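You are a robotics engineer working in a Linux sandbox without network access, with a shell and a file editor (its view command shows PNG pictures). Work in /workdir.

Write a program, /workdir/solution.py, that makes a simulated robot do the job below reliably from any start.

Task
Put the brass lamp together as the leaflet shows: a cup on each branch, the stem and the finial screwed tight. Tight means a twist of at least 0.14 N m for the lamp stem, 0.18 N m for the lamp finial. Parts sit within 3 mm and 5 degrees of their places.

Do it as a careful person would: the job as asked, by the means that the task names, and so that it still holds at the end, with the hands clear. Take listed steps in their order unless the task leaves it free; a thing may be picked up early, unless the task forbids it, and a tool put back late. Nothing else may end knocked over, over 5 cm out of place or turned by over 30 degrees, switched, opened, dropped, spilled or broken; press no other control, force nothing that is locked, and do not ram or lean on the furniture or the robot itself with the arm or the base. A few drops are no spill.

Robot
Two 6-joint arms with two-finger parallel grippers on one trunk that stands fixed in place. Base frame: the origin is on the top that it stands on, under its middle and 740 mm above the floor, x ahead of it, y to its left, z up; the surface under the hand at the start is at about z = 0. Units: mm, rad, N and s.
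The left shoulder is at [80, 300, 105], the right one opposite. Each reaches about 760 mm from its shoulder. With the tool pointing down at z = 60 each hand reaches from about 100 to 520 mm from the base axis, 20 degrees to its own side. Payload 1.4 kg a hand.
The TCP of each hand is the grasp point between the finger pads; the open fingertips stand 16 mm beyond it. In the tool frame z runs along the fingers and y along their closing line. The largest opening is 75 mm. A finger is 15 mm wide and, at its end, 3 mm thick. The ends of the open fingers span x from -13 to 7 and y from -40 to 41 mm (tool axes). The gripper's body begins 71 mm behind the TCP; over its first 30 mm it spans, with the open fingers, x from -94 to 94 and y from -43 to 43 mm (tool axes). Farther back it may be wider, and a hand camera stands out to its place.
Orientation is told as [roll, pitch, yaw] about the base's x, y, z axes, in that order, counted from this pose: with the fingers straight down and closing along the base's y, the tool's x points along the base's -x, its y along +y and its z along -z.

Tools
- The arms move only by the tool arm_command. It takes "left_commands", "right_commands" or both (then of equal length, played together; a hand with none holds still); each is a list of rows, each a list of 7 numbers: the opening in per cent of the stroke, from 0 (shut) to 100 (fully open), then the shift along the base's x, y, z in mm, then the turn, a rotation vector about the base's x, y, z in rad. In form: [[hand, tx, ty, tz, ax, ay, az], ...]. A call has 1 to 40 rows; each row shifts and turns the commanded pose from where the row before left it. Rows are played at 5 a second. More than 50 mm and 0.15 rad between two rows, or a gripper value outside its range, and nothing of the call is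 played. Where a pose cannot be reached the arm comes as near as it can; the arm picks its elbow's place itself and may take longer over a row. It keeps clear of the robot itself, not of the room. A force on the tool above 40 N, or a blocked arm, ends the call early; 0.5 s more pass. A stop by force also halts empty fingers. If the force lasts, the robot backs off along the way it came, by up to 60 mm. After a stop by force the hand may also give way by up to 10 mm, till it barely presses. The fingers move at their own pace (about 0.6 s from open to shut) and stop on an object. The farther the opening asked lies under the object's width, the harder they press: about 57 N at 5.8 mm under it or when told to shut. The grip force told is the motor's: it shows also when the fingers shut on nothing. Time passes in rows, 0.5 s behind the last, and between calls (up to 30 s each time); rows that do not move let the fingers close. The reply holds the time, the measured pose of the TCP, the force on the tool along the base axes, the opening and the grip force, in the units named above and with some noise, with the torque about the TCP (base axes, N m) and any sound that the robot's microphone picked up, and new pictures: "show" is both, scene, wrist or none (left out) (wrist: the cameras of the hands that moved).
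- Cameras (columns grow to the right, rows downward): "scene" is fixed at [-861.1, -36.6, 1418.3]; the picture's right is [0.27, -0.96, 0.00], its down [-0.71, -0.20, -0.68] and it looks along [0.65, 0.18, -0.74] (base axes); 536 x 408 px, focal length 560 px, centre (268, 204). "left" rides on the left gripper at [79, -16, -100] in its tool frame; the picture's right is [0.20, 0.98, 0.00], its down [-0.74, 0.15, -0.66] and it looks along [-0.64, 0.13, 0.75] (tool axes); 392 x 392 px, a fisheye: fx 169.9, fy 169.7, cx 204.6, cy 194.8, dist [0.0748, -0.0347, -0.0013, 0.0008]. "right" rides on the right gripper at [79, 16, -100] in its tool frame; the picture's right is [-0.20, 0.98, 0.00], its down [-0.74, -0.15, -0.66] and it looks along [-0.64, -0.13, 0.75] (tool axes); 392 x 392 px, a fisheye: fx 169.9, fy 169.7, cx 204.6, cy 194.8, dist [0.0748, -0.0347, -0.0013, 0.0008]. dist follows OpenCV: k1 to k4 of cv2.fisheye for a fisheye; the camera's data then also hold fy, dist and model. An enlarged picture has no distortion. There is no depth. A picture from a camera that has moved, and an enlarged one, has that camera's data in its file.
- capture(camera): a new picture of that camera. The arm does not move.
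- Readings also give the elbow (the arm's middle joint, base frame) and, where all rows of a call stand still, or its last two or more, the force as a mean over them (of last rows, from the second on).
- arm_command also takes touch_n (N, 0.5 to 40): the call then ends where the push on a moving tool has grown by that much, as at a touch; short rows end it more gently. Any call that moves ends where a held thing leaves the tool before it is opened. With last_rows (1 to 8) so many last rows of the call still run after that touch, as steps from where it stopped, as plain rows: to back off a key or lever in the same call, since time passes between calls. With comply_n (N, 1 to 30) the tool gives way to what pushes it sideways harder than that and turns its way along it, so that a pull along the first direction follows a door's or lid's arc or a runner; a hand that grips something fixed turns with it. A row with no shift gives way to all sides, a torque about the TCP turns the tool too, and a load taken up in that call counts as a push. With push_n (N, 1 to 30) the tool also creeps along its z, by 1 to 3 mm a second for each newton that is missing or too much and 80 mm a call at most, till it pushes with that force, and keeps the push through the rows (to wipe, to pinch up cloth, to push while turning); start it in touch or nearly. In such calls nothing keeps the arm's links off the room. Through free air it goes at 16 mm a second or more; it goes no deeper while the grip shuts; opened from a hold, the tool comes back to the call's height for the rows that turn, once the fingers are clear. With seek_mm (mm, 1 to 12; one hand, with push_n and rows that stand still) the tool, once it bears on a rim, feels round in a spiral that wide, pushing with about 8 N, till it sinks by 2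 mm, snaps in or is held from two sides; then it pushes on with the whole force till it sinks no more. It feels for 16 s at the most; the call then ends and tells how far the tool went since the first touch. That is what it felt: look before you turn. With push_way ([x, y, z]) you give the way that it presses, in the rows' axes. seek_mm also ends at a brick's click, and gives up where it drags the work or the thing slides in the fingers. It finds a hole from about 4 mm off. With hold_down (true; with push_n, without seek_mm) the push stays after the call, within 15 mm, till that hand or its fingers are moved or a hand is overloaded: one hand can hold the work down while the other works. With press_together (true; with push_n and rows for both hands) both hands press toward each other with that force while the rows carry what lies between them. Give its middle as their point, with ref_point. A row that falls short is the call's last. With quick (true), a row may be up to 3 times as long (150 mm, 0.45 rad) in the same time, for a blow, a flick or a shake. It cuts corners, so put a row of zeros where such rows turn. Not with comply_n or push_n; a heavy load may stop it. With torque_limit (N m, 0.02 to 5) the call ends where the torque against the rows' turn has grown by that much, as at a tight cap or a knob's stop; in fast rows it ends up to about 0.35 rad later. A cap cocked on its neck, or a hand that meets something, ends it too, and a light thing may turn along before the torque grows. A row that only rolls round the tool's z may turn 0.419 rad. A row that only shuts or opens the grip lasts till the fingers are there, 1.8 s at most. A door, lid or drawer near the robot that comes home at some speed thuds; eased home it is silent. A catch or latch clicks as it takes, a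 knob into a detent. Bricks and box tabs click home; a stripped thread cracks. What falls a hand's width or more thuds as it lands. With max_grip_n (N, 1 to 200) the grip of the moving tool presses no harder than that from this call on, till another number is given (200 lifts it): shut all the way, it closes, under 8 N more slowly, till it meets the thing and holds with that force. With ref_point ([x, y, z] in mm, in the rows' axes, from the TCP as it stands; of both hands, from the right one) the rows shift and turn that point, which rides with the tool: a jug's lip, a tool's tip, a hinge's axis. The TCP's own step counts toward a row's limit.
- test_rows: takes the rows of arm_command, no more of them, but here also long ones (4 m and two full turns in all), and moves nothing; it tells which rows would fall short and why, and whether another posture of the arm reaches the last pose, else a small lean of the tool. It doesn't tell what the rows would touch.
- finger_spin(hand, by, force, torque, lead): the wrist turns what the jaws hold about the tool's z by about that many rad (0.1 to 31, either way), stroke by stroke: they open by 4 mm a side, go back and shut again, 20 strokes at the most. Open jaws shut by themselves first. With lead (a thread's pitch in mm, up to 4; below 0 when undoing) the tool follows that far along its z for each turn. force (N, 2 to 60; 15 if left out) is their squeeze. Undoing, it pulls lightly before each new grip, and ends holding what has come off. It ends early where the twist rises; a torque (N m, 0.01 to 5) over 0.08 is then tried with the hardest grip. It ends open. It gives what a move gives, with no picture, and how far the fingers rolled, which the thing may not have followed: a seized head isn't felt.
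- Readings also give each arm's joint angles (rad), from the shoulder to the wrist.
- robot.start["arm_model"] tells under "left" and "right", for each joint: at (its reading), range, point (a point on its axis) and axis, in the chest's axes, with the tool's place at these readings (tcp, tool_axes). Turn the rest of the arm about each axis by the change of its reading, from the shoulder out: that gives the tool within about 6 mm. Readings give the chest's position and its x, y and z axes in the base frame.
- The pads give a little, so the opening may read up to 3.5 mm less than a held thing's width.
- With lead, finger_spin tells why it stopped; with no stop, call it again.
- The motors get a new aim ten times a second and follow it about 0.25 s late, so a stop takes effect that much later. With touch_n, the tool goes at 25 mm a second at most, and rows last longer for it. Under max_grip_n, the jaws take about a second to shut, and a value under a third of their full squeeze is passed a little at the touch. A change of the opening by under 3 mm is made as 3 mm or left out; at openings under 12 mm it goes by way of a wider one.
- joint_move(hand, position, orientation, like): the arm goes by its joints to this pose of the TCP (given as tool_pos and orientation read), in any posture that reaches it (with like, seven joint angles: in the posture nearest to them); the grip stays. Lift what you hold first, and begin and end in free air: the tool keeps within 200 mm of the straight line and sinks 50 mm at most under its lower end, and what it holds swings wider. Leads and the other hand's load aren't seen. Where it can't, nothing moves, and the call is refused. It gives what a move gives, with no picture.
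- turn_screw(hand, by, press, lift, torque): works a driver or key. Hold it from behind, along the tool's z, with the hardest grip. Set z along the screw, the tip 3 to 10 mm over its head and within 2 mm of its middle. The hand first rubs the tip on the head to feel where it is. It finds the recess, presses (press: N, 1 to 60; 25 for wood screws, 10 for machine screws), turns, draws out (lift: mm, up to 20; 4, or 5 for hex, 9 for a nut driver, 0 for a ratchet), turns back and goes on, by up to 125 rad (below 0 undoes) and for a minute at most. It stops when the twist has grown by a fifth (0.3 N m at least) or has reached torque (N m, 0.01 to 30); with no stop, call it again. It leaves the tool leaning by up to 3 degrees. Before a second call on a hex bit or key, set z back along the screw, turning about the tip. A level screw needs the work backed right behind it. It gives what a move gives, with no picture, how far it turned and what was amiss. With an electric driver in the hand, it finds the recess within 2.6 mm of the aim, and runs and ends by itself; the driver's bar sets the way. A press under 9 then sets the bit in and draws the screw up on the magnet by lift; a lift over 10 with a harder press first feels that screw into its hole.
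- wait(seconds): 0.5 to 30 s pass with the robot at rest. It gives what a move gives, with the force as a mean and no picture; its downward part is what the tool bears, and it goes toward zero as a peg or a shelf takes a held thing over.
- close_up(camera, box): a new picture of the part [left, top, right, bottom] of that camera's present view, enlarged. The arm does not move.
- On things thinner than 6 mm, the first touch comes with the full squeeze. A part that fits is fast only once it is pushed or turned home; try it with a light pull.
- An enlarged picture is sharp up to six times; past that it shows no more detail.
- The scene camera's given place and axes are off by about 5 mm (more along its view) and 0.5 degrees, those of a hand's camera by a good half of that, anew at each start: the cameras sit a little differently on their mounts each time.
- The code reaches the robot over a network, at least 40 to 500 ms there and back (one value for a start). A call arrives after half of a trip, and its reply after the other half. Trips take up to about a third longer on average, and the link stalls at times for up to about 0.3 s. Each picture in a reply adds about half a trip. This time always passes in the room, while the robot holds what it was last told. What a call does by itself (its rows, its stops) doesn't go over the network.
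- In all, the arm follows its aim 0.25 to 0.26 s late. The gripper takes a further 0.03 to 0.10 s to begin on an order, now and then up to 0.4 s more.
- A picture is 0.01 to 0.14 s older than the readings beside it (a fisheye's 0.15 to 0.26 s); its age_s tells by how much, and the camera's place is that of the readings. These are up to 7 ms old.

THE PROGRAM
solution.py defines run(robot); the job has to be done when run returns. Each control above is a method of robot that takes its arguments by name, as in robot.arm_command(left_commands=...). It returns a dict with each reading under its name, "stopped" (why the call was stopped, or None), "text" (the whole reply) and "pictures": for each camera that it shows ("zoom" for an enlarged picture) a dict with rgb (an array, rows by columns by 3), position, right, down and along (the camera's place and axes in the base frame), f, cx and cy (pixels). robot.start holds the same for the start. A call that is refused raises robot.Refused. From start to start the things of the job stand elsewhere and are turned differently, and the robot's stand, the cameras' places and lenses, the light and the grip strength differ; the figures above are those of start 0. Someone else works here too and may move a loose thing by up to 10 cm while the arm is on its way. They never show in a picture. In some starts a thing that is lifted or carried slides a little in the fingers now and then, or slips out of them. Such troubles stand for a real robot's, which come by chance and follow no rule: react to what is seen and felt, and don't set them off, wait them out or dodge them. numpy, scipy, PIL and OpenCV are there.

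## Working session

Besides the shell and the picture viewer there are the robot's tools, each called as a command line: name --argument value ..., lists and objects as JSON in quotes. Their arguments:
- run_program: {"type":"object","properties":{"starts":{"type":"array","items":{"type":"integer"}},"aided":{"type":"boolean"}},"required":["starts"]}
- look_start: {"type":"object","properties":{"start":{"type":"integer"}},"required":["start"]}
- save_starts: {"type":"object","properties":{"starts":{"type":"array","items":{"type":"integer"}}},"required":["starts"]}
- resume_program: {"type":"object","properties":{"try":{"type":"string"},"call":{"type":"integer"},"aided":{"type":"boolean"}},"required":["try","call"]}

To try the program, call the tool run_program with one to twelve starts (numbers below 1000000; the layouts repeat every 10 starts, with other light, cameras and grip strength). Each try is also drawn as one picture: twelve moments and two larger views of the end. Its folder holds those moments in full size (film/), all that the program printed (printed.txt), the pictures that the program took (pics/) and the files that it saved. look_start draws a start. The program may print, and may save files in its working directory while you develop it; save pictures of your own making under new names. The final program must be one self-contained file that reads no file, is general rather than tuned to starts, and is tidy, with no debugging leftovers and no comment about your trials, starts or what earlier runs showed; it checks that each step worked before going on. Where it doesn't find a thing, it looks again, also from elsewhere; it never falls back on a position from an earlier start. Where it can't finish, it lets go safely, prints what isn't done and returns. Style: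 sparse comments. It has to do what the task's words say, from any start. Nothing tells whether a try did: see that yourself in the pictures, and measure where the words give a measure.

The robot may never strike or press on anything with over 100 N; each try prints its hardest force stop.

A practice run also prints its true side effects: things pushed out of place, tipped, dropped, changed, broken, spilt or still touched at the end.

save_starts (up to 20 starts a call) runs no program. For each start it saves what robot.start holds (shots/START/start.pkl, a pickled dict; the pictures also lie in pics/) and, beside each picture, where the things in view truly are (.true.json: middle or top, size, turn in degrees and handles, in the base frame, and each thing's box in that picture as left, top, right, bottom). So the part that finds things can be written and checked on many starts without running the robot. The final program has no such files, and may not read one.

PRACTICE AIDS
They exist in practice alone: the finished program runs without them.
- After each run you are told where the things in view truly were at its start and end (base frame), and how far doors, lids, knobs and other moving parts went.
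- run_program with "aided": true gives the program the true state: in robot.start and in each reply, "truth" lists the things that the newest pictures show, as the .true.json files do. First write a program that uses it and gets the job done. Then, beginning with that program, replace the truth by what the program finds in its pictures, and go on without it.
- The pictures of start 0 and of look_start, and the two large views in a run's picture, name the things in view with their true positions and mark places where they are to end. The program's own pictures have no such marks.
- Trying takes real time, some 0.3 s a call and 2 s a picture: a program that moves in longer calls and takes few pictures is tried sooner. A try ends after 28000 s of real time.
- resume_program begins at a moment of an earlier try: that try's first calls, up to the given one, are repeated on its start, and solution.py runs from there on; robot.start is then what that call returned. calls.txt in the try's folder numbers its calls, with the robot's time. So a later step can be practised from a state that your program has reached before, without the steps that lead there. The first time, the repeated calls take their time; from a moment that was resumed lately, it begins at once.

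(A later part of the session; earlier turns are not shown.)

```bash
cd /workdir; cat src/j_handle.py src/k_plan.py
```

```text
# ---------------------------------------------------------------- picking up and fitting

class Seat:
    """Where a part goes: on host at local, entered from depth above; a thread bites at the height bite."""

    def __init__(self, kind, host, local, depth=0., bite=0.):
        self.kind, self.host, self.local, self.depth, self.bite = kind, host, local, depth, bite
        self.part, self.done = None, False

    @property
    def T(self):
        return self.host.T @ self.local

    def offset(self, thing):
        """A part's sideways offset, its height and its tilt (with its turn, for a branch)."""
        D = inv(self.T) @ thing.T
        return norm(D[:2, 3]), D[2, 3], norm(rotvec(D)) if self.kind == 'branch' else angle(D[:3, 2], EZ)

    def holds(self, thing, height=0.):
        aside, above, tilt = self.offset(thing)
        return aside < 2.5 and -2.5 < above < height + 2 and tilt < 4.5 * DEG


def sight(world, arm, thing):
    """Looks for a thing where it should be, then a little farther round."""
    if world.look(arm, thing)[0]:
        return True
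    thing.loosen(thing.freedom(4, 7))
    arm.loosen(8)
    return world.look(arm, thing)[0] or world.look(None, thing)[0]


def approach(world, arm, thing, tool, opening):
    """Brings the open fingers round a thing; the tool's pose follows what is seen on the way."""
    planned, relative = thing.T, inv(thing.T) @ tool
    arm.opening, world.attempt = opening, tool
    far = arm.joints(np.array([backed(tool, 70), backed(tool, 50)]))
    stages = (70, 30, 12) if leeway(far).min() > .04 and Space(world, arm).clearance(far, opening).min() > 8 else (30, 12)
    travel(world, arm, arm.joints(backed(tool, stages[0])))
    for distance in stages:
        if distance != stages[0]:
            must(arm.glide(backed(thing.T @ relative, distance), rest=1))
        if not (sight(world, arm, thing) if distance == stages[0] else world.look(arm, thing)[0] or sight(world, arm, thing)):
            if not thing.seat:
                world.forget(thing)
            raise Trouble(f'the {thing.kind} is not where it was')
        if thing.moved_from(planned) > 7:
            world.attempt = None
            raise Trouble(f'the {thing.kind} has moved')
    must(arm.glide(thing.T @ relative, mm=4))
    world.look(arm, thing)
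    settle(arm, thing.T @ relative, .8, 3)


def pick(world, leg, thing):
    arm, stop, g = leg.arm, leg.first, leg.g
    approach(world, arm, thing, stop.tools[g, leg.i], stop.opening(g, leg.i))
    if not arm.shut(stop.grasps.width[g]):
        arm.open(max(stop.opening(g, leg.i), arm.width + 6))
        arm.glide(backed(arm.T, 30))
        thing.loosen(thing.freedom(3, 5))
        raise Trouble(f'missed the {thing.kind}')
    askew = stop.skew[leg.i] / DEG
    thing.reset(arm, inv(stop.grasps.G[g]), spread(1.2 + .12 * askew, 2 + .25 * askew))
    thing.moves += 1
    arm.hold(thing)
    must(arm.glide(*[raised(arm.T, stop.rise * k / 4) for k in range(1, 5)], mm=6.5, rest=1))
    check_hold(world, arm, False)
    trace('in hand', untwist(stop.grasps.G[g] @ thing.local) / [1, 1, 1, DEG, DEG, DEG], arm.width, arm.force)


def check_hold(world, arm, strict=True, shaken=False):
    """Sees how the held thing sits in the fingers now; it may have slid on the pads or swung between them."""
    thing, seen = arm.held, False
    if not arm.still_holds():
        raise Trouble(f'lost the {thing.kind}')
    for mm, degrees in ((.4, 1.5), (3, 9), (6, 24))[shaken:]:
        A = adjoint(inv(thing.local) @ shift(3, 0, 9))
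        if not seen:
            thing.loosen(A @ spread(mm * np.array([1, .3, 1]), degrees * np.array([.35, 1, .35])) @ A.T)
            seen = mm > 1 and world.look(None, thing, least=.5)[0]
            seen = world.look(arm, thing)[0] or seen
    if strict and not seen:
        raise Trouble(f'cannot see how the {thing.kind} is held')


def over(T, arm, near):
    """The tool's pose that holds the thing at the pose T, a round one spun so that the tool is like near."""
    thing = arm.held
    if thing.kind != 'branch':
        R = T[:3, :3].T @ near[:3, :3] @ thing.local[:3, :3]
        T = T @ pose(rz(np.arctan2(R[1, 0] - R[0, 1], R[0, 0] + R[1, 1])))
    return T @ inv(thing.local)


def bring(world, arm, seat, near):
    """Carries the held thing to just above its seat; returns the tool's pose by the thing's height."""
    def goal(height):
        return over(raised(seat.T, height), arm, near)

    def usable(*heights):
        q = arm.joints(np.array([goal(h) for h in heights]))
        if leeway(q).min() < .01 or Space(world, arm).clearance(q, arm.width + 8).min() < .5:
            raise Trouble(f'the {arm.held.kind} cannot be set down as it is held')

    world.attempt = near
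    usable(0, seat.depth + 16)
    travel(world, arm, arm.joints(goal(seat.depth + 16)))
    check_hold(world, arm, seat.host is not world.table)
    usable(0, seat.depth + 16)
    return goal


def line_up(world, arm, seat, goal):
    thing, host = arm.held, seat.host
    mouth = apply(seat.T, 22 * np.r_[np.eye(3), -np.eye(3)] + [0, 0, seat.depth])
    world.foot.loosen(world.foot.freedom(.3, .3))
    if not (world.look(arm, host)[0] | world.look(None, host)[0]):
        before = world.foot.T
        world.foot.loosen(world.foot.freedom(4, 4))
        if not (follow_foot(world) | world.look(arm, host)[0]) or norm(world.foot.T[:3, 3] - before[:3, 3]) > 12:
            raise Trouble(f'cannot see where the {thing.kind} goes')
    for height in (6, 3):
        settle(arm, goal(seat.depth + height), .8, 2)
        points = np.vstack([mouth, apply(thing.T, thing.shape.hull)])
        view = world.enlarge(None, points)
        afar = world.study(None, view, thing)
        world.study(None, view, host)
        if not world.look(arm, thing, host, points=points)[0] or afar.count > 120 and afar.quality < .3:
            check_hold(world, arm, shaken=True)
    settle(arm, goal(seat.depth + 2), .45)
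    trace('lined up', np.round(seat.offset(thing), 2))


def work_down(arm, seat, goal, height):
    """Lowers the held thing to a height; where it catches, it is eased round in small circles."""
    for radius in (0, 1.2, 2.2, 3.2):
        T = goal(height - 1.7 - .7 * radius)
        way = [shift(radius * np.cos(a), radius * np.sin(a)) @ T for a in np.arange(20 if radius else 0) * np.pi / 5]
        must(arm.glide(*way, T, mm=1.5 if height > seat.depth - 10 else 3, trust=0, rest=2))
        trace('lowered', height, radius, np.round(seat.offset(arm.held), 2), arm.force, arm.torque)
        aside, above, _ = seat.offset(arm.held)
        if aside > 4.5 or above < height + 1.3 and (radius or seat.depth - height > 3):
            return aside < 4.5
    return False


def let_go(arm, away=30):
    arm.open(arm.width + PLAY - 2)
    arm.hold(None)
    if arm.glide(backed(arm.T, away), rest=1):
        arm.glide(raised(arm.T, 12), rest=1)


def insert(world, arm, seat, near):
    """Fits the held thing on its seat, lets go and sees that it sits there."""
    thing, goal = arm.held, bring(world, arm, seat, near)
    heights = [h for h in seat.depth - np.array([4, 8, 13, 24, 37, 50]) if h > seat.bite + 2] + [seat.bite]
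    for _ in range(2):
        line_up(world, arm, seat, goal)
        if all(work_down(arm, seat, goal, height) for height in heights):
            break
        must(arm.glide(raised(arm.T, 1), goal(seat.depth + 14), mm=3, rest=1))
        arm.loosen(6)
        check_hold(world, arm, shaken=True)
    else:
        raise Trouble(f'the {thing.kind} does not go home')
    spun = inv(seat.T) @ thing.T
    thing.reset(seat.host, seat.local @ pose(rz(heading(spun[:3, 0]) * (thing.kind != 'branch')), (0, 0, seat.bite)),
                spread((.5, .5, 1.5), (1, 1, 1)))
    thing.seat, seat.part = seat, thing
    let_go(arm)
    seen = sight(world, arm, thing)
    trace('placed', thing.kind, seen, np.round(seat.offset(thing), 2))
    if not seen:
        world.forget(thing)
        raise Trouble(f'the {thing.kind} did not stay on')
    world.look(None, thing)
    if not seat.holds(thing, seat.bite):
        thing.seat = seat.part = None
        raise Trouble(f'the {thing.kind} does not sit right')


def put_down(world, arm, T, near):
    thing, seat = arm.held, Seat(arm.held.kind, world.table, T)
    goal = bring(world, arm, seat, near)
    settle(arm, goal(5), .8, 2)
    world.look(arm, thing)
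    must(arm.glide(goal(-1.5), mm=1.5, trust=0, rest=2))
    thing.propped = False
    thing.reset(None, goal(0) @ thing.local, spread(.1, .1))
    thing.loosen(thing.freedom(1.5, 3))
    let_go(arm)
    if all(abs(T[2, 2] - rest[2, 2]) > .02 for rest in RESTS[thing.kind]) or not sight(world, arm, thing):
        world.forget(thing)


def stroke_grasp(world, arm, thing):
    """The grasp that can be swung farthest round a thing: its score, the tool's first pose, the width and the arc."""
    stop = Stop(Space(world, arm, [thing, world.other(arm)]), GRASPS[thing.kind], thing.seat.T, 4)
    hope = stop.grasps.merit + .8 * np.minimum((stop.hope > -np.inf).sum(1), 14)
    best = (-np.inf, None, 0, 0)
    for g in np.argsort(-hope)[:60]:
        if hope[g] <= best[0]:
            break
        free = [stop.hope[g, s] > -np.inf and stop.gap(g, s) > 3.5 for s in range(36)]
        n, s = max((next((n for n in range(14) if not free[s - n]), 14), s) for s in range(36))
        if n > 3 and stop.grasps.merit[g] + .8 * n > best[0]:
            best = (stop.grasps.merit[g] + .8 * n, stop.tools[g, s], stop.grasps.width[g], (n - 1) * 10 * DEG)
    return best


def screw(world, arm, thing, tool, width, arc):
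    """Turns a thing down its thread, stroke by stroke, until it twice stops the hand with the full twist."""
    seat, opening, stops = thing.seat, width + PLAY - 2, 0
    limit = TIGHT[thing.kind] + .08
    make_room(world, arm, thing.middle)
    start = inv(seat.T) @ tool
    approach(world, arm, thing, raised(tool, seat.offset(thing)[1]), opening)

    def turned(a, down=0.):
        return seat.T @ pose(rz(-a), (0, 0, max(seat.offset(thing)[1], 0) - down)) @ start

    for _ in range(int((seat.bite / PITCH + 3) * 2 * np.pi / arc)):
        settle(arm, turned(0), .6, 2)
        if not arm.shut(width):
            raise Trouble(f'missed the {thing.kind}')
        angles = np.linspace(0, arc, int(arc / (.04 if stops else .09)) + 2)[1:]
        before = arm.torque[2]
        stopped = arm.glide(*[turned(a, .4 + .3 * a) for a in angles], rad=.12, trust=0, rest=1, torque_limit=limit)
        went = np.clip(-heading((inv(seat.T) @ arm.T @ inv(start))[:3, 0]), 0, arc)
        trace('stroke', round(went / DEG), stopped, before, arm.torque, arm.width, np.round(seat.offset(thing), 2))
        arm.open(opening)
        thing.nudge(np.array([0, 0, -min(PITCH * went / (2 * np.pi), max(seat.offset(thing)[1], 0)), 0, 0, 0]))
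        thing.loosen(spread((.1, .1, .3), .2))
        world.foot.loosen(world.foot.freedom(*((1.5, 2) if stopped else (.4, .4))))
        world.look(None, thing, world.foot)
        world.look(arm, thing)
        stops = stops + 1 if stopped and 'torque' in stopped and (went < .5 or not stops) else 0
        if stops >= 2 and seat.holds(thing, -.7):
            let_go(arm)
            return
        if stops > 3:
            break
        must(arm.glide(*[turned(a) for a in np.linspace(went, 0, int(went / .13) + 2)[1:]], mm=12, rad=.14, rest=1))
    let_go(arm)
    raise Trouble(f'the {thing.kind} does not get tight')
# ---------------------------------------------------------------- what to do with a part

def finished_lamp(world):
    """Points on the parts that are not yet on the lamp, at their places."""
    return [apply(T, SURFACE[kind][::3]) for kind, T in lamp_poses(world.foot.T)]


def spots(world, thing, arms):
    """Free places on the table that suit these arms, the best first."""
    grid = np.stack(np.meshgrid(np.arange(60, 640, 20.), np.arange(-600, 600, 20.), [0.]), -1).reshape(-1, 3)
    taken = [apply(t.T, SURFACE[t.kind][::7]) for t in world.things if t is not thing]
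    taken = np.vstack(taken + world.props + finished_lamp(world) + [MAST[:, :3]] + [a.base.T[:3, 3] + beads(-100 * EY, 100 * EY, 20)[:, :3] for a in world.arms.values()])
    room = np.minimum(cKDTree(taken[:, :2]).query(grid[:, :2])[0], world.margin(grid)) - thing.shape.radius
    score = np.minimum(room, 70) - sum(.25 * np.maximum(np.abs(norm(grid - arm.base.T[:3, 3] * [1, 1, 0]) - 330) - 50, 0) for arm in arms)
    chosen = []
    for k in np.argsort(-score):
        if room[k] > 15 and all(norm(grid[k] - p) > 70 for p in chosen) and len(chosen) < 6:
            chosen.append(grid[k])
    return chosen


def lying_at(kind, spot, ways):
    """Poses of a part at rest on a spot."""
    for rest in RESTS[kind][:ways]:
        for a in range(0, 360, 30) if kind == 'branch' or abs(rest[2, 2]) < .9 else [0]:
            yield pose(rz(a * DEG), spot) @ rest


def tipping_at(kind, spot):
    """Poses over a spot from which an upturned part falls onto its side or upright."""
    for drop in (0, 15, 30):
        for tilt in dict(cup=(100, 110), dish=(45, 70)).get(kind, ()):
            for a in range(0, 360, 30):
                R, shape = rz(a * DEG) @ ry(tilt * DEG), SHAPES[kind]
                yield pose(R, spot + np.r_[-(R @ shape.middle)[:2], drop - (shape.hull @ R[2]).min()])


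def dropping_at(arm, spot):
    """Poses over a spot, as low as can be, in which a hand may let go of what it holds."""
    hand = hand_balls(arm.width + PLAY, arm.mount[:3, 3])
    for pitch in np.arange(0, 70, 15) * DEG:
        for roll in np.arange(-90, 91, 30) * DEG:
            tool = pose(rz(heading(spot - arm.base.T[:3, 3])) @ ry(-pitch) @ rz(roll) @ DOWN)
            T, balls = tool @ arm.held.local, moved(tool, hand)
            lowest = min(apply(T, arm.held.shape.hull)[:, 2].min(), (balls[:, 2] - balls[:, 3]).min() - 4)
            yield shift(*spot[:2] - apply(T, arm.held.shape.middle)[:2], -lowest) @ T


class Options:
    """The carries that are open to a thing, from where it is now."""

    def __init__(self, world, thing):
        self.world, self.thing, self.grasps = world, thing, GRASPS[thing.kind]
        self.holder = thing.parent if thing.parent in world.arms.values() else None
        self.spaces = {arm: Space(world, arm, [thing, world.other(arm)]) for arm in world.arms.values()}
        if self.holder:
            self.here = {self.holder: InHand(self.holder)}
        else:
            self.here = {arm: Stop(space, self.grasps, thing.T, thing.lift, True) for arm, space in self.spaces.items()}
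            self.here = {arm: stop for arm, stop in self.here.items() if stop.feasible()}

    def toll(self, arm):
        return 0 if arm.calibrated else 7

    def to(self, T, rise, least=-20.):
        """The best carry to the pose T."""
        legs = [Leg(stop, Stop(self.spaces[arm], stop.grasps, T, rise), least + self.toll(arm)) for arm, stop in self.here.items()]
        return max(filter(None, legs), key=lambda leg: leg.score - self.toll(leg.arm), default=None)

    def by_table(self, seats, least):
        """The best carry to a spot from which the thing can go on to a seat later."""
        world, kind, best = self.world, self.thing.kind, None
        later = {arm: Space(world, arm, [self.thing, world.other(arm)], finished_lamp(world)[:5 if kind == 'branch' else None])
                 for arm in self.spaces}
        for arm in sorted(self.spaces, key=lambda a: norm(a.base.T[:3, 3] - world.foot.middle)):
            ends = [Stop(self.spaces[arm], self.grasps, seat.T, seat.depth + 16) for seat in seats]
            for giver in sorted(self.here, key=lambda a: a is not arm):
                for spot in spots(world, self.thing, {arm, giver}):
                    for T in lying_at(kind, spot, 2 if kind in ('stem', 'finial') else 1):
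                        start = Stop(later[arm], self.grasps, T, 25)
                        onward = max(Leg(start, end, least + self.toll(arm)).score for end in ends) - self.toll(arm)
                        leg = self.to(T, 16, least - 8) if onward > least + .1 else None
                        if leg:
                            best, least = leg, min(onward, leg.score + 8 - self.toll(leg.arm))
                    if best and least > 12:
                        return best
        return best

    def nearer(self):
        """Any carry that leaves the thing in a handier place, as upright as can be."""
        world, thing = self.world, self.thing
        fitter = min(world.arms.values(), key=lambda a: norm(a.base.T[:3, 3] - world.focus))
        places = [spot for arm in self.here for arms in ({arm, fitter}, {arm}) for spot in spots(world, thing, arms)[:2]]
        poses = [T for spot in np.unique(places, axis=0) for T in lying_at(thing.kind, spot, 3)]
        if thing.T[2, 2] < -.7 or self.holder:
            poses += [T for spot in places[-2:] for T in tipping_at(thing.kind, spot)]
        rank = [-round(T[2, 2], 1) + .03 * apply(T, thing.shape.hull)[:, 2].min() + .01 * world.rng.random() for T in poses]
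        poses = [poses[k] for k in np.argsort(rank)]
        if self.holder:
            drops = [T for spot in places[-2:] for T in dropping_at(self.holder, spot)]
            poses += sorted(drops, key=lambda T: apply(T, thing.shape.hull)[:, 2].min() - 5 * T[2, 2])
        return next(filter(None, (self.to(T, 16) for T in poses)), None)


def carry(world, thing, leg, seat=None):
    """Takes a thing to its seat or, without one, to the table."""
    arm, near = leg.arm, leg.second.tools[leg.g, leg.j]
    trace('carry', arm.side, thing.kind, thing.middle.round(), 'to', leg.second.T[:3, 3].round(), bool(seat), round(leg.score, 1), leg.first.grasps.width[leg.g])
    if prepare(world, arm):
        return
    make_room(world, arm, thing.middle, near[:3, 3])
    if not arm.held:
        pick(world, leg, thing)
    if seat:
        insert(world, arm, seat, near)
    else:
        put_down(world, arm, leg.second.T, near)


def rake_stroke(world, arm, thing):
    """The tool's poses for the stroke of the shut fingers that catches a thing best, or None."""
    space, points = Space(world, arm, [thing, world.other(arm)]), apply(thing.T, SURFACE[thing.kind])
    centre = points.mean(0) * [1, 1, 0]
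    line = pose(rz(heading(centre - arm.base.T[:3, 3])), centre)
    points, out = apply(inv(line), points), line[:3, 0]
    points = points[np.abs(points[:, 1]) < 16]
    fingers = hand_balls(0, arm.mount[:3, 3])[:2 * len(FINGER)] - [5, 0, 16, 0]
    fingers, places, strokes = fingers[fingers[:, 2] > -40], np.arange(points[:, 0].min(), points[:, 0].max() + 28, 3), []
    for tilt in np.arange(36, 84, 3) * DEG:
        for roll in np.arange(-105, 106, 15) * DEG:
            R = ry(-tilt) @ rz(roll) @ DOWN
            balls = moved(pose(R), fingers)
            k, n = np.nonzero(np.abs(balls[:, 1:2] - points[:, 1]) < balls[:, 3:] + .8)
            room = (balls[k, 3] + .8) ** 2 - (balls[k, 1] - points[n, 1]) ** 2 - (balls[k, 0] - points[n, 0] + places[:, None]) ** 2
            resting_on = np.where(room > 0, np.sqrt(np.abs(room)) + points[n, 2] - balls[k, 2], 0).max(1, initial=0)
            hand = moved(pose(R, -R @ [5, 0, 16]), hand_balls(0, arm.mount[:3, 3]))
            height = np.maximum(resting_on - 3, 4 - (hand[:, 2] - hand[:, 3]).min())
            catch = np.maximum.accumulate(resting_on) - height
            tools = line @ np.array([pose(R, [x, 0, z] - R @ [5, 0, 16]) for x, z in zip(places, height)])
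            ok = (catch > 3.5) & (leeway(arm.joints(tools, 0)) > -.1)
            strokes += zip((np.minimum(catch, 14) - .05 * places - 2 * np.maximum(resting_on - height, 0) / 3)[ok], tools[ok])
    strokes.sort(key=lambda stroke: -stroke[0])
    tools = np.array([T for _, T in strokes]).reshape(-1, 4, 4)
    for T in tools[leeway(arm.joints(tools, 2)) > .02][:200]:
        way = np.array([raised(T, 28)] + [shift(*-d * out) @ T for d in (0, 25, 50, 75)])
        q = arm.joints(way, 2)
        if leeway(q).min() > .02 and space.clearance(q, 0).min() > 4:
            trace('rake', T, next(s for s, S in strokes if (S == T).all()))
            return way


def rake(world, thing):
    """Draws a thing that is too far off for a pinch toward the robot."""
    arm = min(world.arms.values(), key=lambda a: norm(a.base.T[:3, 3] - thing.middle))
    if prepare(world, arm):
        return
    way, before = rake_stroke(world, arm, thing), thing.T
    if way is None:
        thing.moves += 1
        raise Trouble(f'the {thing.kind} is out of reach')
    make_room(world, arm, thing.middle)
    arm.opening = 0
    travel(world, arm, arm.joints(way[0], 2))
    if sight(world, arm, thing):
        if thing.moved_from(before) > 4:
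            return
        way = shift(*thing.middle - apply(before, thing.shape.middle)) @ way
        arm.glide(way[1], mm=3, trust=0, rest=2)
        arm.glide(*way[2:], mm=3, trust=0, rest=3)
        arm.glide(raised(way[-1], 45), rest=3)
    world.forget(thing)
    search(world, [thing.kind])
```

```bash
cd /workdir; cat src/l_find.py
```

```text
# ---------------------------------------------------------------- finding things

COUNTS = dict(foot=1, branch=5, cup=5, stem=1, dish=1, spacer=1, bowl=1, finial=1, rack=1, can=1)
YAWS = dict(foot=np.arange(0, 72, 12), branch=np.arange(0, 360, 7.5), stem=np.arange(0, 360, 7.5), rack=np.arange(0, 360, 5))


def colours(view):
    """Masks of the brass, the wood and the table in a picture."""
    level = np.log(cv2.GaussianBlur(view.rgb.astype(np.float32), (0, 0), 1) + 10)
    red, yellow = level[..., 0] - level[..., 1], level[..., 1] - level[..., 2]
    glint = (level[..., 0] > 5.5) & (yellow > .15)
    brass = ((yellow > .5) | glint) & (red > -.03)
    dull = ~brass & (red > .22) & (yellow > -.15)
    hue = cv2.GaussianBlur(yellow - .4 * red, (0, 0), 1.5)
    wood = dull & (hue > np.percentile(np.r_[hue[dull], -.1], 30) + .09)
    return brass, wood, dull & ~wood


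def morph(mask, how, size):
    return cv2.morphologyEx(mask.astype(np.uint8), how, cv2.getStructuringElement(cv2.MORPH_ELLIPSE, (size, size))) > 0


def on_level(view, camera, pixels, z):
    """Where the rays of these pixels meet the height z."""
    rays = view.rays(pixels) @ camera[:3, :3].T
    return camera[:3, 3] + rays * (z - camera[2, 3]) / np.minimum(rays[..., 2:], -.02)


def covered(world, view, camera, things):
    """The pixels that the robot, the leaflet or these things take up."""
    mask, back = np.zeros((view.h, view.w), np.uint8), inv(camera)
    solids = [apply(t.T, t.shape.faces) for t in things] + ([apply(world.leaflet.T, LEAFLET.faces)] if world.leaflet else [])
    for face in apply(back, np.concatenate(solids + [np.zeros((0, 3, 3))])):
        if face[:, 2].min() > 10:
            cv2.fillConvexPoly(mask, np.clip(view.project(face), -9999, 9999).round().astype(np.int32), 1)
    balls = moved(back, np.vstack([arm.balls(arm.q, arm.width) for arm in world.arms.values()] + [MAST]))
    balls = balls[(balls[:, 2] > balls[:, 3] + 25)]
    robot = np.zeros_like(mask)
    for u, r in zip(np.clip(view.project(balls[:, :3]), -9999, 9999), view.f * balls[:, 3] / balls[:, 2]):
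        cv2.circle(robot, tuple(u.round().astype(int)), int(r), 1, -1)
    return mask > 0, robot > 0


def find_leaflet(world):
    """Finds the leaning leaflet by its bright outline."""
    view, camera = world.view, world.camera.T
    _, robot = covered(world, view, camera, [])
    grey = cv2.morphologyEx(view.rgb.min(2), cv2.MORPH_CLOSE, np.ones((5, 5), np.uint8))
    shade = np.where(robot, np.nan, np.log(cv2.GaussianBlur(grey.astype(np.float32), (0, 0), .7) + 10))
    up, steps = unit(LEAN), np.linspace(.07, .93, 7)
    rim = [(420 * (s - .5) * EY + end * LEAN, out) for s in steps for end, out in ((0, -up), (1, up))]
    rim += [(210 * side * EY + s * LEAN, side * EY) for s in steps for side in (-1, 1)]
    rim, out = np.array(rim).transpose(1, 0, 2)
    most = np.where(out[:, 2] < 0, 1., .4)
    best = np.array([500., 0, 0])
    for spans, step, turn, band in (((15, 22, 15), 22, 5, 20), ((5, 5, 4), 8, 2, 10), ((4, 4, 4), 2.5, .6, 5)):
        grid = best + np.stack(np.meshgrid(*[np.arange(-n, n + 1) for n in spans]), -1).reshape(-1, 3) * [step, step, turn * DEG]
        scores = np.zeros(len(grid))
        for a in np.unique(grid[:, 2]):
            which = grid[:, 2] == a
            points = np.array([rim - band * out, rim + band * out]) @ rz(a).T + grid[which, None, None] * [1, 1, 0]
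            u = view.project(apply(inv(camera), points)).reshape(which.sum(), -1, 2).astype(np.float32)
            seen = cv2.remap(shade, u, None, cv2.INTER_NEAREST, borderValue=np.nan).reshape(-1, 2, len(rim))
            scores[which] = np.nan_to_num(np.clip(seen[:, 0] - seen[:, 1], -most, most), nan=.04).mean(1)
        best = grid[np.argmax(scores)]
    T = pose(rz(best[2]), best * [1, 1, 0])
    trace('leaflet', best / [1, 1, DEG], scores.max())
    if scores.max() < .12:
        return False
    world.leaflet = Frame(world.belief, None, T, spread((30, 30, .1), (.1, .1, 3)))
    world.belief.measure(world.camera, world.leaflet, inv(camera) @ T, np.linalg.inv(spread((3, 3, 50), (5, 5, 1))))
    return True


def find_table(world):
    """The table's outline by its colour, and the wall at its edge behind the leaflet."""
    count, labels, stats, _ = cv2.connectedComponentsWithStats(morph(colours(world.view)[2], cv2.MORPH_OPEN, 5).astype(np.uint8))
    pixels = np.argwhere(np.isin(labels, [k for k in range(1, count) if stats[k, 4] > 250]))[:, ::-1]
    ground = on_level(world.view, world.camera.T, pixels, 0)[:, :2]
    hull = ConvexHull(np.vstack([ground[norm(ground) < 1500], 50 * SPINS[:, :2, 0]]))
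    world.edges = hull.equations
    if world.leaflet:
        T = world.leaflet.T
        back = -(world.edges[:, :2] @ T[:2, 3] + world.edges[:, 2])
        length = norm(np.diff(hull.points[hull.simplices], axis=1)[:, 0]) * (world.edges[:, :2] @ T[:2, 0] > .98) * (back > 120) * (back < 320)
        k = np.argmax(length)
        wall = pose(rz(heading(world.edges[k])), T[:3, 3]) @ shift(back[k]) if length[k] > 250 else T @ shift(LEAN[0] + 20)
        world.wall = Frame(world.belief, world.leaflet, inv(T) @ wall, spread(0, 0))


def guesses(view, camera, blob, ground, kinds):
    """Poses of parts whose outline covers a blob and spares the bare ground, the best first."""
    centre = np.argwhere(blob).mean(0)[::-1]
    back, found = inv(camera), []
    scale = min(apply(back, on_level(view, camera, centre, 15))[2] / view.f / (3. if 'rack' in kinds else 1.6), 1)
    blob, ground = (cv2.resize(m.astype(np.float32), None, fx=scale, fy=scale, interpolation=cv2.INTER_AREA) for m in (blob, ground))
    rows, columns = np.nonzero(blob > .3)
    low, high = np.array([columns.min(), rows.min()]), np.array([columns.max(), rows.max()]) + 1
    pad = 170
    inside, around = np.pad(1.15 * blob - .85 * ground - .15, pad, constant_values=-.15), np.pad(-blob, pad)
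    for kind in kinds:
        for way, rest in enumerate(RESTS[kind]):
            height = apply(rest, SHAPES[kind].middle)[2]
            spot = on_level(view, camera, centre, height) * [1, 1, 0]
            for yaw in YAWS.get(kind, np.arange(0, 360, 15)) if kind in ('foot', 'branch', 'rack') or abs(rest[2, 2]) < .9 else [0]:
                T = pose(rz(yaw * DEG), spot) @ rest
                u = (view.project(apply(back @ T, SURFACE[kind])) + .5) * scale - .5
                corner = u.min(0).round().astype(int) - 3
                u = (u - corner).round().astype(int)
                if u.max() > 2 * pad - 10:
                    continue
                shape = np.zeros(u.max(0)[::-1] + 4, np.uint8)
                shape[u[:, 1], u[:, 0]] = 1
                shape = cv2.morphologyEx(shape, cv2.MORPH_CLOSE, np.ones((2, 2), np.uint8)).astype(np.float32)
                area, size = shape.sum(), np.array(shape.shape[::-1])
                if not .3 < blob.sum() / area < 12:
                    break
                ring = cv2.dilate(shape, np.ones((5, 5), np.uint8)) - shape
                a = np.maximum(np.minimum(low, high - size) - 5 + pad, 0)
                b = np.maximum(high, low + size) + 5 + pad
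                score = sum(cv2.matchTemplate(image[a[1]:b[1], a[0]:b[0]], kernel / kernel.sum(), cv2.TM_CCORR)
                            for image, kernel in ((inside, shape), (around, ring)))
                _, top, _, at = cv2.minMaxLoc(score)
                place = on_level(view, camera, centre + (a - pad + at - corner) / scale, height) * [1, 1, 0]
                found.append((top + .25 * min(area / blob.sum(), 1), kind, way, yaw, shift(*place - spot) @ T))
    chosen = []
    for guess in sorted(found, key=lambda g: -g[0]):
        alike = [c for c in chosen if c[1] == guess[1]]
        if len(alike) < 6 and (guess[1] == 'foot' or not any(c[2] == guess[2] and abs(wrap((c[3] - guess[3]) * DEG)) < .25 for c in alike)):
            chosen.append(guess)
    return [c for c in chosen[:11] if c[0] > max(chosen[0][0] - .3, .25)]


def identify(world, arm, view, blob, ground, kinds):
    """Adds the thing that explains a blob best, if any does."""
    camera = (arm or world).camera
    back, fits = inv(camera.T), []
    others = [(t.shape, back @ t.T) for t in world.things]
    others.append((Balls(np.vstack([a.balls(a.q, a.width) for a in world.arms.values()] + [MAST])), back))

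    def tried(score, kind, way, T, propped=False):
        sight = np.r_[inv(back @ T)[:3, 3], 0, 0, 0]
        cov = about(SHAPES[kind], T, spread(4, 8) if propped else spread((3, 3, .5), (1, 1, 5))) + np.outer(sight, sight) * .01 ** 2
        found = fit(view, SHAPES[kind], back @ T, cov, others, 1, False)
        flat = pose(rz(rotvec((camera.T @ found.T)[:3, :3] @ T[:3, :3].T)[2])) @ T
        middle = apply(flat, SHAPES[kind].middle)
        flat = shift(*on_level(view, camera.T, view.project(apply(found.T, SHAPES[kind].middle)), middle[2]) - middle) @ flat
        merit = found.quality + .3 * score - .1 * propped - .08 * (way > 0 and kind not in ('stem', 'finial'))
        fits.append((merit, found, score, kind, way, flat, propped))
        return flat

    for score, kind, way, _, T in guesses(view, camera.T, blob, ground, kinds):
        tried(score, kind, way, T)
    for _, found, score, kind, way, T, _ in sorted(fits, key=lambda f: -f[0])[:3]:
        if found.quality < .6 and kind in JOINTS:
            tried(score, kind, way, tried(score, kind, way, T, True))
    most = max([f[1].quality * f[1].count for f in fits] + [1])
    fits = sorted([(f[0] + .15 * (f[1].quality * f[1].count / most - 1), *f[1:]) for f in fits], key=lambda f: -f[0])
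    trace('identify', world, arm, view, fits)
    if not fits or fits[0][0] < .62:
        return None
    merit, found, _, kind, _, flat, propped = fits[0]
    thing = Thing(world.belief, kind, camera.T @ found.T if propped else flat, spread(.15, .25))
    rack = [t for t in world.things if t.kind == 'rack']
    thing.propped = propped or any((np.abs(apply(inv(t.T) @ thing.T, SURFACE[kind])[:, :2]) < [108, 58]).all(1).any() for t in rack)
    thing.loosen(about(thing.shape, thing.T, spread((25, 25, 10 * thing.propped), (6 * thing.propped, 6 * thing.propped, 8))))
    world.belief.measure(camera, thing, found.T, np.linalg.inv(spread(1 + .008 * norm(found.T[:3, 3]), 4)))
    world.things.append(thing)
    thing.trust = merit
    world.study(arm, view, thing)
    return thing


def unexplained(world, arm, view):
    """Blobs of wood or brass on the table that no known thing accounts for: (mask, bare ground, kinds)."""
    camera = (arm or world).camera.T
    brass, wood, table = colours(view)
    known, robot = covered(world, view, camera, [t for t in world.things if t.kind != 'rack'])
    grain = norm(on_level(view, camera, np.array([view.w, view.h]) / 2, 0) - camera[:3, 3]) / view.f
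    size = int(np.clip(4 / grain, 1, 9)) * 2 + 1
    known = morph(known, cv2.MORPH_DILATE, size)
    brass = morph(brass, cv2.MORPH_CLOSE, size) & ~known
    jobs = [(brass, (wood | table) & ~brass, [k for k in COUNTS if k != 'rack'], 110)]
    if not any(t.kind == 'rack' for t in world.things):
        plank = morph(morph(wood & ~morph(brass | known, cv2.MORPH_DILATE, size), cv2.MORPH_OPEN, size), cv2.MORPH_CLOSE, 4 * size + 1)
        jobs.insert(0, (plank, table & ~plank, ['rack'], 4000))
    blobs = []
    for mask, ground, kinds, least in jobs:
        count, labels, stats, centres = cv2.connectedComponentsWithStats(mask.astype(np.uint8))
        for k in 1 + np.argsort(-stats[1:, 4]):
            place, blob = on_level(view, camera, centres[k], 15), labels == k
            if stats[k, 4] * (norm(place - camera[:3, 3]) / view.f) ** 2 > least and norm(place) < 1150:
                if ground[morph(blob, cv2.MORPH_DILATE, 2 * size + 1) & ~blob].mean() > .2:
                    blobs.append((blob, ground, kinds))
    return blobs


def scan(world, arm, view):
    """Identifies what a picture shows that is not known yet, each blob in a close-up of its own."""
    camera, done = (arm or world).camera, []
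    for _ in range(25):
        places = [(on_level(view, camera.T, np.argwhere(b)[::7, ::-1], 10), kinds) for b, _, kinds in unexplained(world, arm, view)]
        places = [(p, kinds) for p, kinds in places if all(norm(p.mean(0) - d) > 10 for d in done)]
        if not places:
            break
        points, kinds = places[0]
        done.append(points.mean(0))
        close = world.enlarge(arm, np.vstack([points + 18 * step for step in (EX, -EX, EY, -EY)]))
        u = close.project(apply(inv(camera.T), points)).astype(int)
        u = u[close.inside(u)]
        blobs = [b for b in unexplained(world, arm, close) if b[2] == kinds and b[0][u[:, 1], u[:, 0]].sum() > .15 * len(u)]
        if blobs:
            identify(world, arm, close, *blobs[0])
    for kind, count in COUNTS.items():
        for thing in sorted((t for t in world.things if t.kind == kind), key=lambda t: -t.trust - 9 * bool(t.parent))[count:]:
            world.things.remove(thing)


def scan_scene(world, kinds=COUNTS):
    for x in np.linspace(0, .62, 3):
        for y in np.linspace(0, .62, 3):
            box = np.array([x, y, x + .38, y + .38]) * np.tile([world.view.w, world.view.h], 2)
            if missing(world, kinds):
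                scan(world, None, View(world.robot.close_up(camera='scene', box=box.tolist())['pictures']['zoom']))


def scan_round(world, arm, place):
    ring = place * [1, 1, 0] + 150 * SPINS[::3, :3, 0]
    scan(world, arm, world.enlarge(arm, ring, 0))


def missing(world, kinds):
    return [kind for kind in kinds if sum(t.kind == kind for t in world.things) < COUNTS[kind]]


def search(world, kinds):
    """Looks for missing things: where one was last seen, with the scene camera, then all over with the hands."""
    ready = [arm for arm in world.arms.values() if arm.calibrated and not arm.held]
    near = world.focus if world.last_seen is None else world.last_seen
    for arm in ready:
        if norm(arm.T[:3, 3] - near) < 200:
            scan_round(world, arm, near)
    scan_scene(world, kinds)
    grid = np.stack(np.meshgrid(np.arange(-100, 850, 170.), np.arange(-700, 800, 170.), [10.]), -1).reshape(-1, 3)
    grid = grid[world.margin(grid) > -120]
    places = [near * [1, 1, 0]] * 2 + sorted(grid, key=lambda p: norm(p - near))
    for n, place in enumerate(places):
        if not missing(world, kinds):
            return True
        arm = min(world.arms.values(), key=lambda a: norm(a.base.T[:3, 3] - place) - 330 * a.calibrated)
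        if 130 < norm(arm.base.T[:2, 3] - place[:2]) < 800 and not arm.held:
            make_room(world, arm, place)
            q = viewpoints(world, arm, place, (260, 440), 25 if arm.calibrated else 45, 100 if norm(place - world.focus) < 400 else 205)
            steep = arm.frames(q)[:, 6, 2, :3] @ arm.mount[:3, 2]
            if go_to_any(world, arm, q[np.argsort(2 * steep + .3 * norm(q - arm.q) * (n != 1))]):
                scan_round(world, arm, place)
                if n % 6 == 1:
                    scan_scene(world, kinds)
    return not missing(world, kinds)


def inspect(world, thing, least=.42):
    """Tells whether the scene camera or, from up to two sides, a hand's camera sees a thing."""
    if world.look(None, thing, least=least + .1)[0]:
        return True
    for arm in [a for a in world.arms.values() if a.calibrated and not a.held and norm(a.base.T[:3, 3] - thing.middle) < 650][:1]:
        make_room(world, arm, thing.middle)
        for far in (0, 1):
            q = viewpoints(world, arm, thing.middle, (170, 300), 25, 80)
            if go_to_any(world, arm, q[np.argsort(np.abs(norm(q - arm.q) - far))]) and world.look(arm, thing, least=least)[0]:
                return True
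    return False


def follow_foot(world):
    """Finds the foot anew with the scene camera, in case it has been pushed; its parts ride along."""
    foot, before = world.foot, world.belief.P.copy()
    for mm, degrees in ((1, 1), (8, 6), (45, 12)):
        foot.loosen(foot.freedom(mm, degrees))
        if world.look(None, foot, least=.5)[0]:
            return world.look(None, foot)[0]
    world.belief.P = before
    return False


def review(world):
    """Checks that there is brass wherever a part should be; drops those that are gone and looks for them."""
    view = world.view = View(world.robot.capture(camera='scene')['pictures']['scene'])
    brass = morph(colours(view)[0], cv2.MORPH_DILATE, 3)
    robot, gone = morph(covered(world, view, world.camera.T, [])[1], cv2.MORPH_DILATE, 7), []
    for thing in [t for t in world.things if t.kind not in ('rack', 'can') and t not in world.held]:
        u = view.project(apply(inv(world.camera.T) @ thing.T, SURFACE[thing.kind])).round().astype(int)
        x, y = u[view.inside(u)].T
        shown = brass[y, x][~robot[y, x]]
        if len(shown) > .6 * len(u) and shown.mean() < (.7 if thing.kind == 'foot' else .4):
            trace('doubt', thing.kind, thing.middle.round(), shown.mean())
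            bears = any(seat.part for seat in thing.seats.values())
            if thing.seat or thing is world.foot:
                follow_foot(world)
            thing.loosen(thing.freedom(*((.3, .5) if thing.seat else (3, 4))))
            if not (inspect(world, thing) if thing.seat else world.look(None, thing)[0]) and not bears:
                world.forget(thing)
                gone.append(thing.kind)
    scan_scene(world, gone)


def found_on(world, seat):
    """Tells whether a part that was lost has come to rest on this seat."""
    thing = Thing(world.belief, seat.kind, seat.T, spread(0, 0))
    thing.reset(seat.host, seat.local @ shift(z=seat.bite), spread((.5, .5, 1.5), 1))
    world.things.append(thing)
    if inspect(world, thing, .52) and seat.holds(thing, seat.bite):
        thing.seat, seat.part = seat, thing
    else:
        world.things.remove(thing)
    return bool(seat.part)


def survey(world):
    """Lifts the hands out of the scene camera's view and finds the things."""
    for arm in world.arms.values():
        arm.play(arm.course([np.r_[arm.q[0], FOLDED[0]]]), rest=1)
    for again in range(3):
        world.view = View(world.robot.capture(camera='scene')['pictures']['scene'])
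        world.leaflet or find_leaflet(world)
        world.wall or find_table(world)
        if not again:
            park(world, world.arms['left'])
        scan_scene(world)
        if world.leaflet and world.foot:
            break
        park(world, world.arms['left' if again else 'right'], .6)
```

```bash
cd /workdir; cat src/m_main.py; cat dev/harness.py dev/dry.py
```

```text
# ---------------------------------------------------------------- the job

TIGHT = dict(stem=.14, finial=.18)
PITCH = 1.25
# kind: its host, its poses on the host, the depth of the fit, the height where a thread bites
JOINTS = dict(
    branch=('foot', [pose(rz(k * 72 * DEG)) @ shift(30, 0, 87) for k in range(5)], 20, 0),
    cup=('branch', [shift(76.3, 0, 37.1)], 12.1, 0),
    stem=('foot', [shift(z=109)], 10, 3.4),
    dish=('stem', [shift(z=75.7)], 63.1, 0),
    spacer=('stem', [shift(z=85.7)], 53.1, 0),
    bowl=('stem', [shift(z=107.7)], 31.1, 0),
    finial=('stem', [shift(z=129.8)], 9, 6.8),
)


def lamp_poses(foot):
    poses = [('foot', foot)]
    for kind, (host, places, _, _) in JOINTS.items():
        poses += [(kind, T @ place) for name, T in list(poses) if name == host for place in places]
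    return poses[1:]


def seats_of(world, kind):
    host, places, depth, bite = JOINTS[kind]
    hosts = [t for t in world.things if t.kind == host and (t.seat or t is world.foot)]
    return [t.seats.setdefault((kind, k), Seat(kind, t, place, depth, bite)) for t in hosts for k, place in enumerate(places)]


def loose(world, kind):
    return [t for t in world.things if t.kind == kind and not t.seat]


def advance(world, kind, seats):
    """Makes the next carry toward filling these empty seats."""
    things = world.held or loose(world, kind)
    options = [Options(world, thing) for thing in things]
    if things[0].kind != kind or world.held and world.setbacks > 1:
        return relocate(world, options[0])
    legs = [[o.to(seat.T, seat.depth + 16) for seat in seats] for o in options]
    scores = np.array([[leg.score - o.toll(leg.arm) if leg else -30 for leg in row] for o, row in zip(options, legs)])
    i, j = max(zip(*linear_sum_assignment(np.clip(scores, 0, 20) + .01 * scores, maximize=True)), key=lambda pair: scores[pair])
    trace('scores', scores.round().tolist())
    if scores[i, j] < 16 - 10 * things[i].moves:
        i = max(range(len(things)), key=lambda k: bool(options[k].here) + .001 * scores[k].max() - .1 * things[k].moves)
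        j = np.argmax(scores[i])
        detour = options[i].by_table(seats, max(scores[i, j] + 4, -10))
        if detour:
            return carry(world, things[i], detour)
    if legs[i][j]:
        return carry(world, things[i], legs[i][j], seats[j])
    relocate(world, options[i])


def relocate(world, options):
    if not options.here:
        return rake(world, options.thing)
    leg = options.nearer()
    if not leg:
        raise Trouble(f'no place for the {options.thing.kind}')
    carry(world, options.thing, leg)


def hemmed_in(world):
    """The loose things that no hand could take once the lamp has grown."""
    lamp = finished_lamp(world)
    for thing in [t for kind in JOINTS for t in loose(world, kind)]:
        others = [t for t in world.things if t.kind in JOINTS and not t.seat] + list(world.arms.values())
        stops = (Stop(Space(world, arm, others, lamp[:5 if thing.kind == 'branch' else None]), GRASPS[thing.kind], thing.T, 25, True)
                 for arm in world.arms.values())
        thing.handy = thing.handy or thing.moves > 0 or any(stop.feasible(-3) for stop in stops)
    found = [t for kind in JOINTS for t in loose(world, kind) if not t.handy]
    return sorted(found, key=lambda t: norm(t.middle[:2] - world.foot.middle[:2]))


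def clear_round_foot(world):
    """Moves one thing that the lamp would hem in; tells whether there was one."""
    for thing in world.held or hemmed_in(world):
        options = Options(world, thing)
        seats = [Seat(thing.kind, world.table, T, JOINTS[kind][2]) for kind, T in lamp_poses(world.foot.T) if kind == thing.kind]
        leg = options.by_table(seats[:2], -10)
        if leg:
            carry(world, thing, leg)
        else:
            relocate(world, options)
        return True
    return False


def tighten(world, seat):
    thing = seat.part
    choices = [(stroke_grasp(world, arm, thing), arm) for arm in world.arms.values()]
    (score, *grasp), arm = max(choices, key=lambda c: c[0][0] + 7 * c[1].calibrated)
    if score == -np.inf:
        raise Trouble(f'no hand can turn the {thing.kind}')
    if not prepare(world, arm):
        screw(world, arm, thing, *grasp)
        seat.done = True


def regain(world, kind, seats):
    """Looks for a missing part, on the table and on these empty seats."""
    near = [seat for seat in seats if world.last_seen is not None and norm(seat.T[:2, 3] - world.last_seen[:2]) < 50]
    found = any(found_on(world, seat) for seat in near) or search(world, [kind]) or any(found_on(world, seat) for seat in seats)
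    world.last_seen = None
    if not found:
        world.setbacks += 3
        raise Trouble(f'a {kind} is not to be found')


def next_step(world):
    """Does the next thing that the lamp lacks; tells whether there was one."""
    for kind in JOINTS:
        seats = seats_of(world, kind)
        empty = [seat for seat in seats if not seat.part]
        if len(loose(world, kind)) < len(empty) and (world.last_seen is not None or not loose(world, kind)):
            regain(world, kind, empty)
            return True
        if empty:
            advance(world, kind, empty)
            return True
        if kind in TIGHT and not seats[0].done:
            tighten(world, seats[0])
            return True
    return False


def recover(world):
    """Takes stock after a step has failed, and opens hands that hold nothing."""
    reply = world.robot.wait(seconds=1.5)
    for arm in world.arms.values():
        arm.note(reply)
        if arm.held and not arm.still_holds():
            world.forget(arm.held)
            world.attempt = None
            arm.hold(None)
        if not arm.held and (arm.opening == 0 or abs(arm.width - arm.opening) > 4):
            arm.open(arm.width + PLAY)
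        if arm.held:
            way = np.array([raised(arm.T, height) for height in range(0, 96, 6)])
            q = arm.joints(way)
            way, q = way[leeway(q) > 0], q[leeway(q) > 0]
            if len(q) and (k := np.argmax(Space(world, arm).clearance(q, arm.width, cargo_of(arm.held, arm.held.local)) > 9)):
                arm.glide(*way[:k + 1], mm=4, rest=1)
    if world.attempt is not None:
        world.failed = world.failed[-7:] + [world.attempt]


def keep_at(world, step, most):
    """Repeats a step until it has nothing left to do, or fails time after time."""
    world.setbacks = 0
    for _ in range(most):
        world.attempt = None
        try:
            review(world)
            if not (world.foot or search(world, ['foot'])):
                return
            if not step(world):
                return
            world.setbacks = 0
        except (Trouble, world.robot.Refused) as trouble:
            print('Trouble:', trouble)
            recover(world)
            world.setbacks += 1
            if world.setbacks > 9:
                return


def get_ready(world):
    """Calibrates the arm that is nearer to the foot; tells whether that was due."""
    return prepare(world, min(world.arms.values(), key=lambda a: norm(a.base.T[:3, 3] - world.foot.middle)))


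def withdraw(world):
    """Sets down what is still held and folds both arms away."""
    for arm in world.arms.values():
        for _ in range(3):
            try:
                if arm.held:
                    relocate(world, Options(world, arm.held))
            except Trouble:
                recover(world)
        if arm.held:
            space, cargo = Space(world, arm), cargo_of(arm.held, arm.held.local)
            way = np.array([raised(arm.T, -d) for d in np.arange(0, arm.T[2, 3], 4)])
            arm.glide(*way[:max(1, np.argmin(np.r_[space.clearance(arm.joints(way), arm.width, cargo) > 2, False]))], mm=4)
            world.forget(arm.held)
            let_go(arm)
        park(world, arm)


def lacking(world):
    notes = []
    for kind in JOINTS:
        seats = seats_of(world, kind)
        count = sum(bool(seat.part) for seat in seats)
        if count < COUNTS[kind]:
            notes.append(f'{COUNTS[kind] - count} x {kind} not fitted')
        elif kind in TIGHT and not seats[0].done:
            notes.append(f'{kind} not tight')
    return notes


def assemble(world):
    keep_at(world, next_step, 110)
    withdraw(world)
    if not lacking(world):
        keep_at(world, next_step, 20)
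        withdraw(world)


def run(robot):
    world = World(robot)
    survey(world)
    keep_at(world, get_ready, 4)
    if world.foot:
        search(world, list(JOINTS))
        keep_at(world, clear_round_foot, 20)
        assemble(world)
    notes = lacking(world)
    print('Not done: ' + ', '.join(notes) + '.' if notes else 'The lamp is assembled.')
import os
os.environ['OMP_NUM_THREADS']='1';os.environ['OPENBLAS_NUM_THREADS']='1'
exec(open('/workdir/dev/lib.py').read())
import traceback,builtins,sys
cv2.setNumThreads(1)
NAMES.update(rack='branch holder',can='furniture polish can');KINDS={v:k for k,v in NAMES.items()}
class JLog:
    n=0
    def __len__(s):return s.n
    def append(s,e):
        e['rgb']=cv2.imencode('.jpg',e['rgb'],[cv2.IMWRITE_JPEG_QUALITY,95])[1];e['call']=ROBOT.n;e['truth']=ROBOT.truth
        with open('log.pkl','ab') as f:pickle.dump(e,f)
        s.n+=1
LOG=JLog();VERB[0]=1
def print(*a,**k):
    with open('trace.txt','a') as f:builtins.print('#%d'%ROBOT.n,*a,file=f)
    if a and str(a[0])=='Trouble:':SHORT.append('#%d %s'%(ROBOT.n,a[1]))
    if a and str(a[0]).startswith(('Not done','The lamp')):SHORT.append(a[0])
SHORT=[]
class Proxy:
    def __init__(s):s.r=None;s.n=0;s.truth=None;s.t=0
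    def __reduce__(s):return 'ROBOT'
    def __getattr__(s,k):
        v=getattr(s.r,k)
        if k in('start','Refused'):return v
        def f(**kw):
            r=v(**kw);s.n+=1;s.t=r.get('time',s.t)
            if r.get('truth') is not None:s.truth=r['truth']
            if r.get('stopped'):print('   stopped:',r['stopped'])
            t=r.get('text','')
            for l in t.split('\n'):
                if 'sound' in l or 'hear' in l:print('   ',l)
            return r
        return f
ROBOT=Proxy()
def compare(w,truth,big=0):
    out=[];left=list(w.things)
    for t in truth:
        if t['name'] not in KINDS:continue
        k=KINDS[t['name']];c=np.array(t['centre'])
        near=sorted((x for x in left if x.kind==k),key=lambda x:norm(x.middle-c))
        if not near or norm(near[0].middle-c)>45:out.append('MISS %s%s'%(k,c.round()));continue
        left.remove(near[0]);d=near[0].middle-c
        if norm(d)>=big:out.append('%s %s t%.2f%s'%(k,d.round(),near[0].trust,'p'*near[0].propped))
    return out+['EXTRA %s%s t%.2f'%(x.kind,x.middle.round(),x.trust) for x in left]
def guarded(body):
    def run(robot):
        r=wrap_robot(robot);t0=time.time()
        try:body(r)
        except Exception:
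            print(traceback.format_exc());SHORT.append(traceback.format_exc()[-500:])
        builtins.print('calls %d time %.0f real %.0f cpu %.0f'%(ROBOT.n,ROBOT.t,time.time()-t0,time.process_time()),*SHORT[-12:],sep='; ')
    return run
_next,_clear,_run=next_step,clear_round_foot,run
WORLD=[None]
def snap(w):
    WORLD[0]=w
    pickle.dump(w,open('ck%d.pkl'%ROBOT.n,'wb'));print('--- checkpoint',ROBOT.n,'t=%.0f'%ROBOT.t,'cpu=%.0f'%time.process_time())
    if ROBOT.truth:
        first=not getattr(w,'shown',0);w.shown=1
        out=[x for x in compare(w,ROBOT.truth,0 if first else 5) if first or not x.startswith(('EXTRA','MISS can'))]
        if out:print('truth:',*out,sep='; ')
def next_step(w):snap(w);return _next(w)
def clear_round_foot(w):snap(w);return _clear(w)
def full(robot):_run(robot)
def resumed(folder,n,clear=False):
    def body(robot):
        ROBOT.n=n;w=pickle.load(open('/workdir/runs/%s/ck%d.pkl'%(folder,n),'rb'))
        if clear:keep_at(w,clear_round_foot,20)
        assemble(w)
        SHORT.append(str(lacking(w)))
    return guarded(body)
exec(open("lib.py").read());exec(open("sim.py").read().split("if __name__")[0].replace("from lib import *",""))
import sys
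def search(w,k):pass
def review(w):pass
def prepare(w,a):a.calibrated=True
def carry(w,t,leg,seat=None):
    T=leg.second.tools[leg.g,leg.j]@inv(leg.first.grasps.G[leg.g]);leg.arm.calibrated=True
    out.append('%s%s%s%s:%.0f'%('' if leg.arm.side=='left' else 'R',t.kind[:3],'' if seat else '(%d,%d>%d,%d,%d,z%d)'%(*t.middle[:2],*T[:2,3],angle(T[:3,2],EZ)/DEG,apply(T,t.shape.hull)[:,2].min()),'' if abs(leg.first.grasps.width[leg.g]-PINCHES[t.kind][0][2])<.1 else '[%d]'%leg.first.grasps.width[leg.g],leg.score))
    t.moves+=1
    if seat:t.reset(seat.host,seat.local,spread(1,1));t.seat=seat;seat.part=t
    else:
        if all(abs(T[2,2]-r[2,2])>.02 for r in RESTS[t.kind]):T=pose(rz(heading(T[:3,2])),T[:3,3]*[1,1,0])@RESTS[t.kind][2 if t.kind=='cup' else 0]
        t.reset(None,T,spread(1,1))
class Raked(Trouble):pass
def travel(w,a,q):
    t=w.rk;out.append('RAKE');t.reset(None,shift(*(-25*unit((t.middle-a.base.T[:3,3])*[1,1,0])))@t.T,spread(1,1));raise Raked('')
_rake=rake
def rake(w,t):w.rk=t;_rake(w,t)
def make_room(*a):pass
def screw(w,a,t,tool,width,arc):out.append('%s arc%d w%d'%(a.side[0],arc/DEG,width))
def trace(*a):
    if a[0]=='rake':out.append('catch%.0f tilt%.0f'%(a[2],angle(a[1][:3,2],-EZ)/DEG))
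def recover(w):pass
Fake.Refused=KeyError
def dry_world(n):
    w=fake_world(n);w.edges=np.array([[1,0,-900],[-1,0,-100],[0,1,-750],[0,-1,-500.]]);w.edges=np.vstack([w.edges,np.r_[-w.planes[0][:2],-w.planes[0][3]+200]])
    w.arms['left'].calibrated=True
    for a in w.arms.values():a.errors[12:15]=[BX,0,0];a.errors[3]=BX/240
    return w
BX=0
if __name__=='__main__':
  for n in sys.argv[1:]:
    if n[0]=='b':BX=float(n[1:]);continue
    w=dry_world(int(n[0]));out=[];t0=time.time()
    if 'u' in n:
        for k in('cup','dish'):
            t=loose(w,k)[0];t.reset(None,shift(*t.middle*[1,1,0])@RESTS[k][1],spread(1,1))
    keep_at(w,clear_round_foot,20);out.append('|%.0fs'%(time.time()-t0));keep_at(w,next_step,50)
    print(n,lacking(w),'%.0fs'%(time.time()-t0),*out,flush=True)
```

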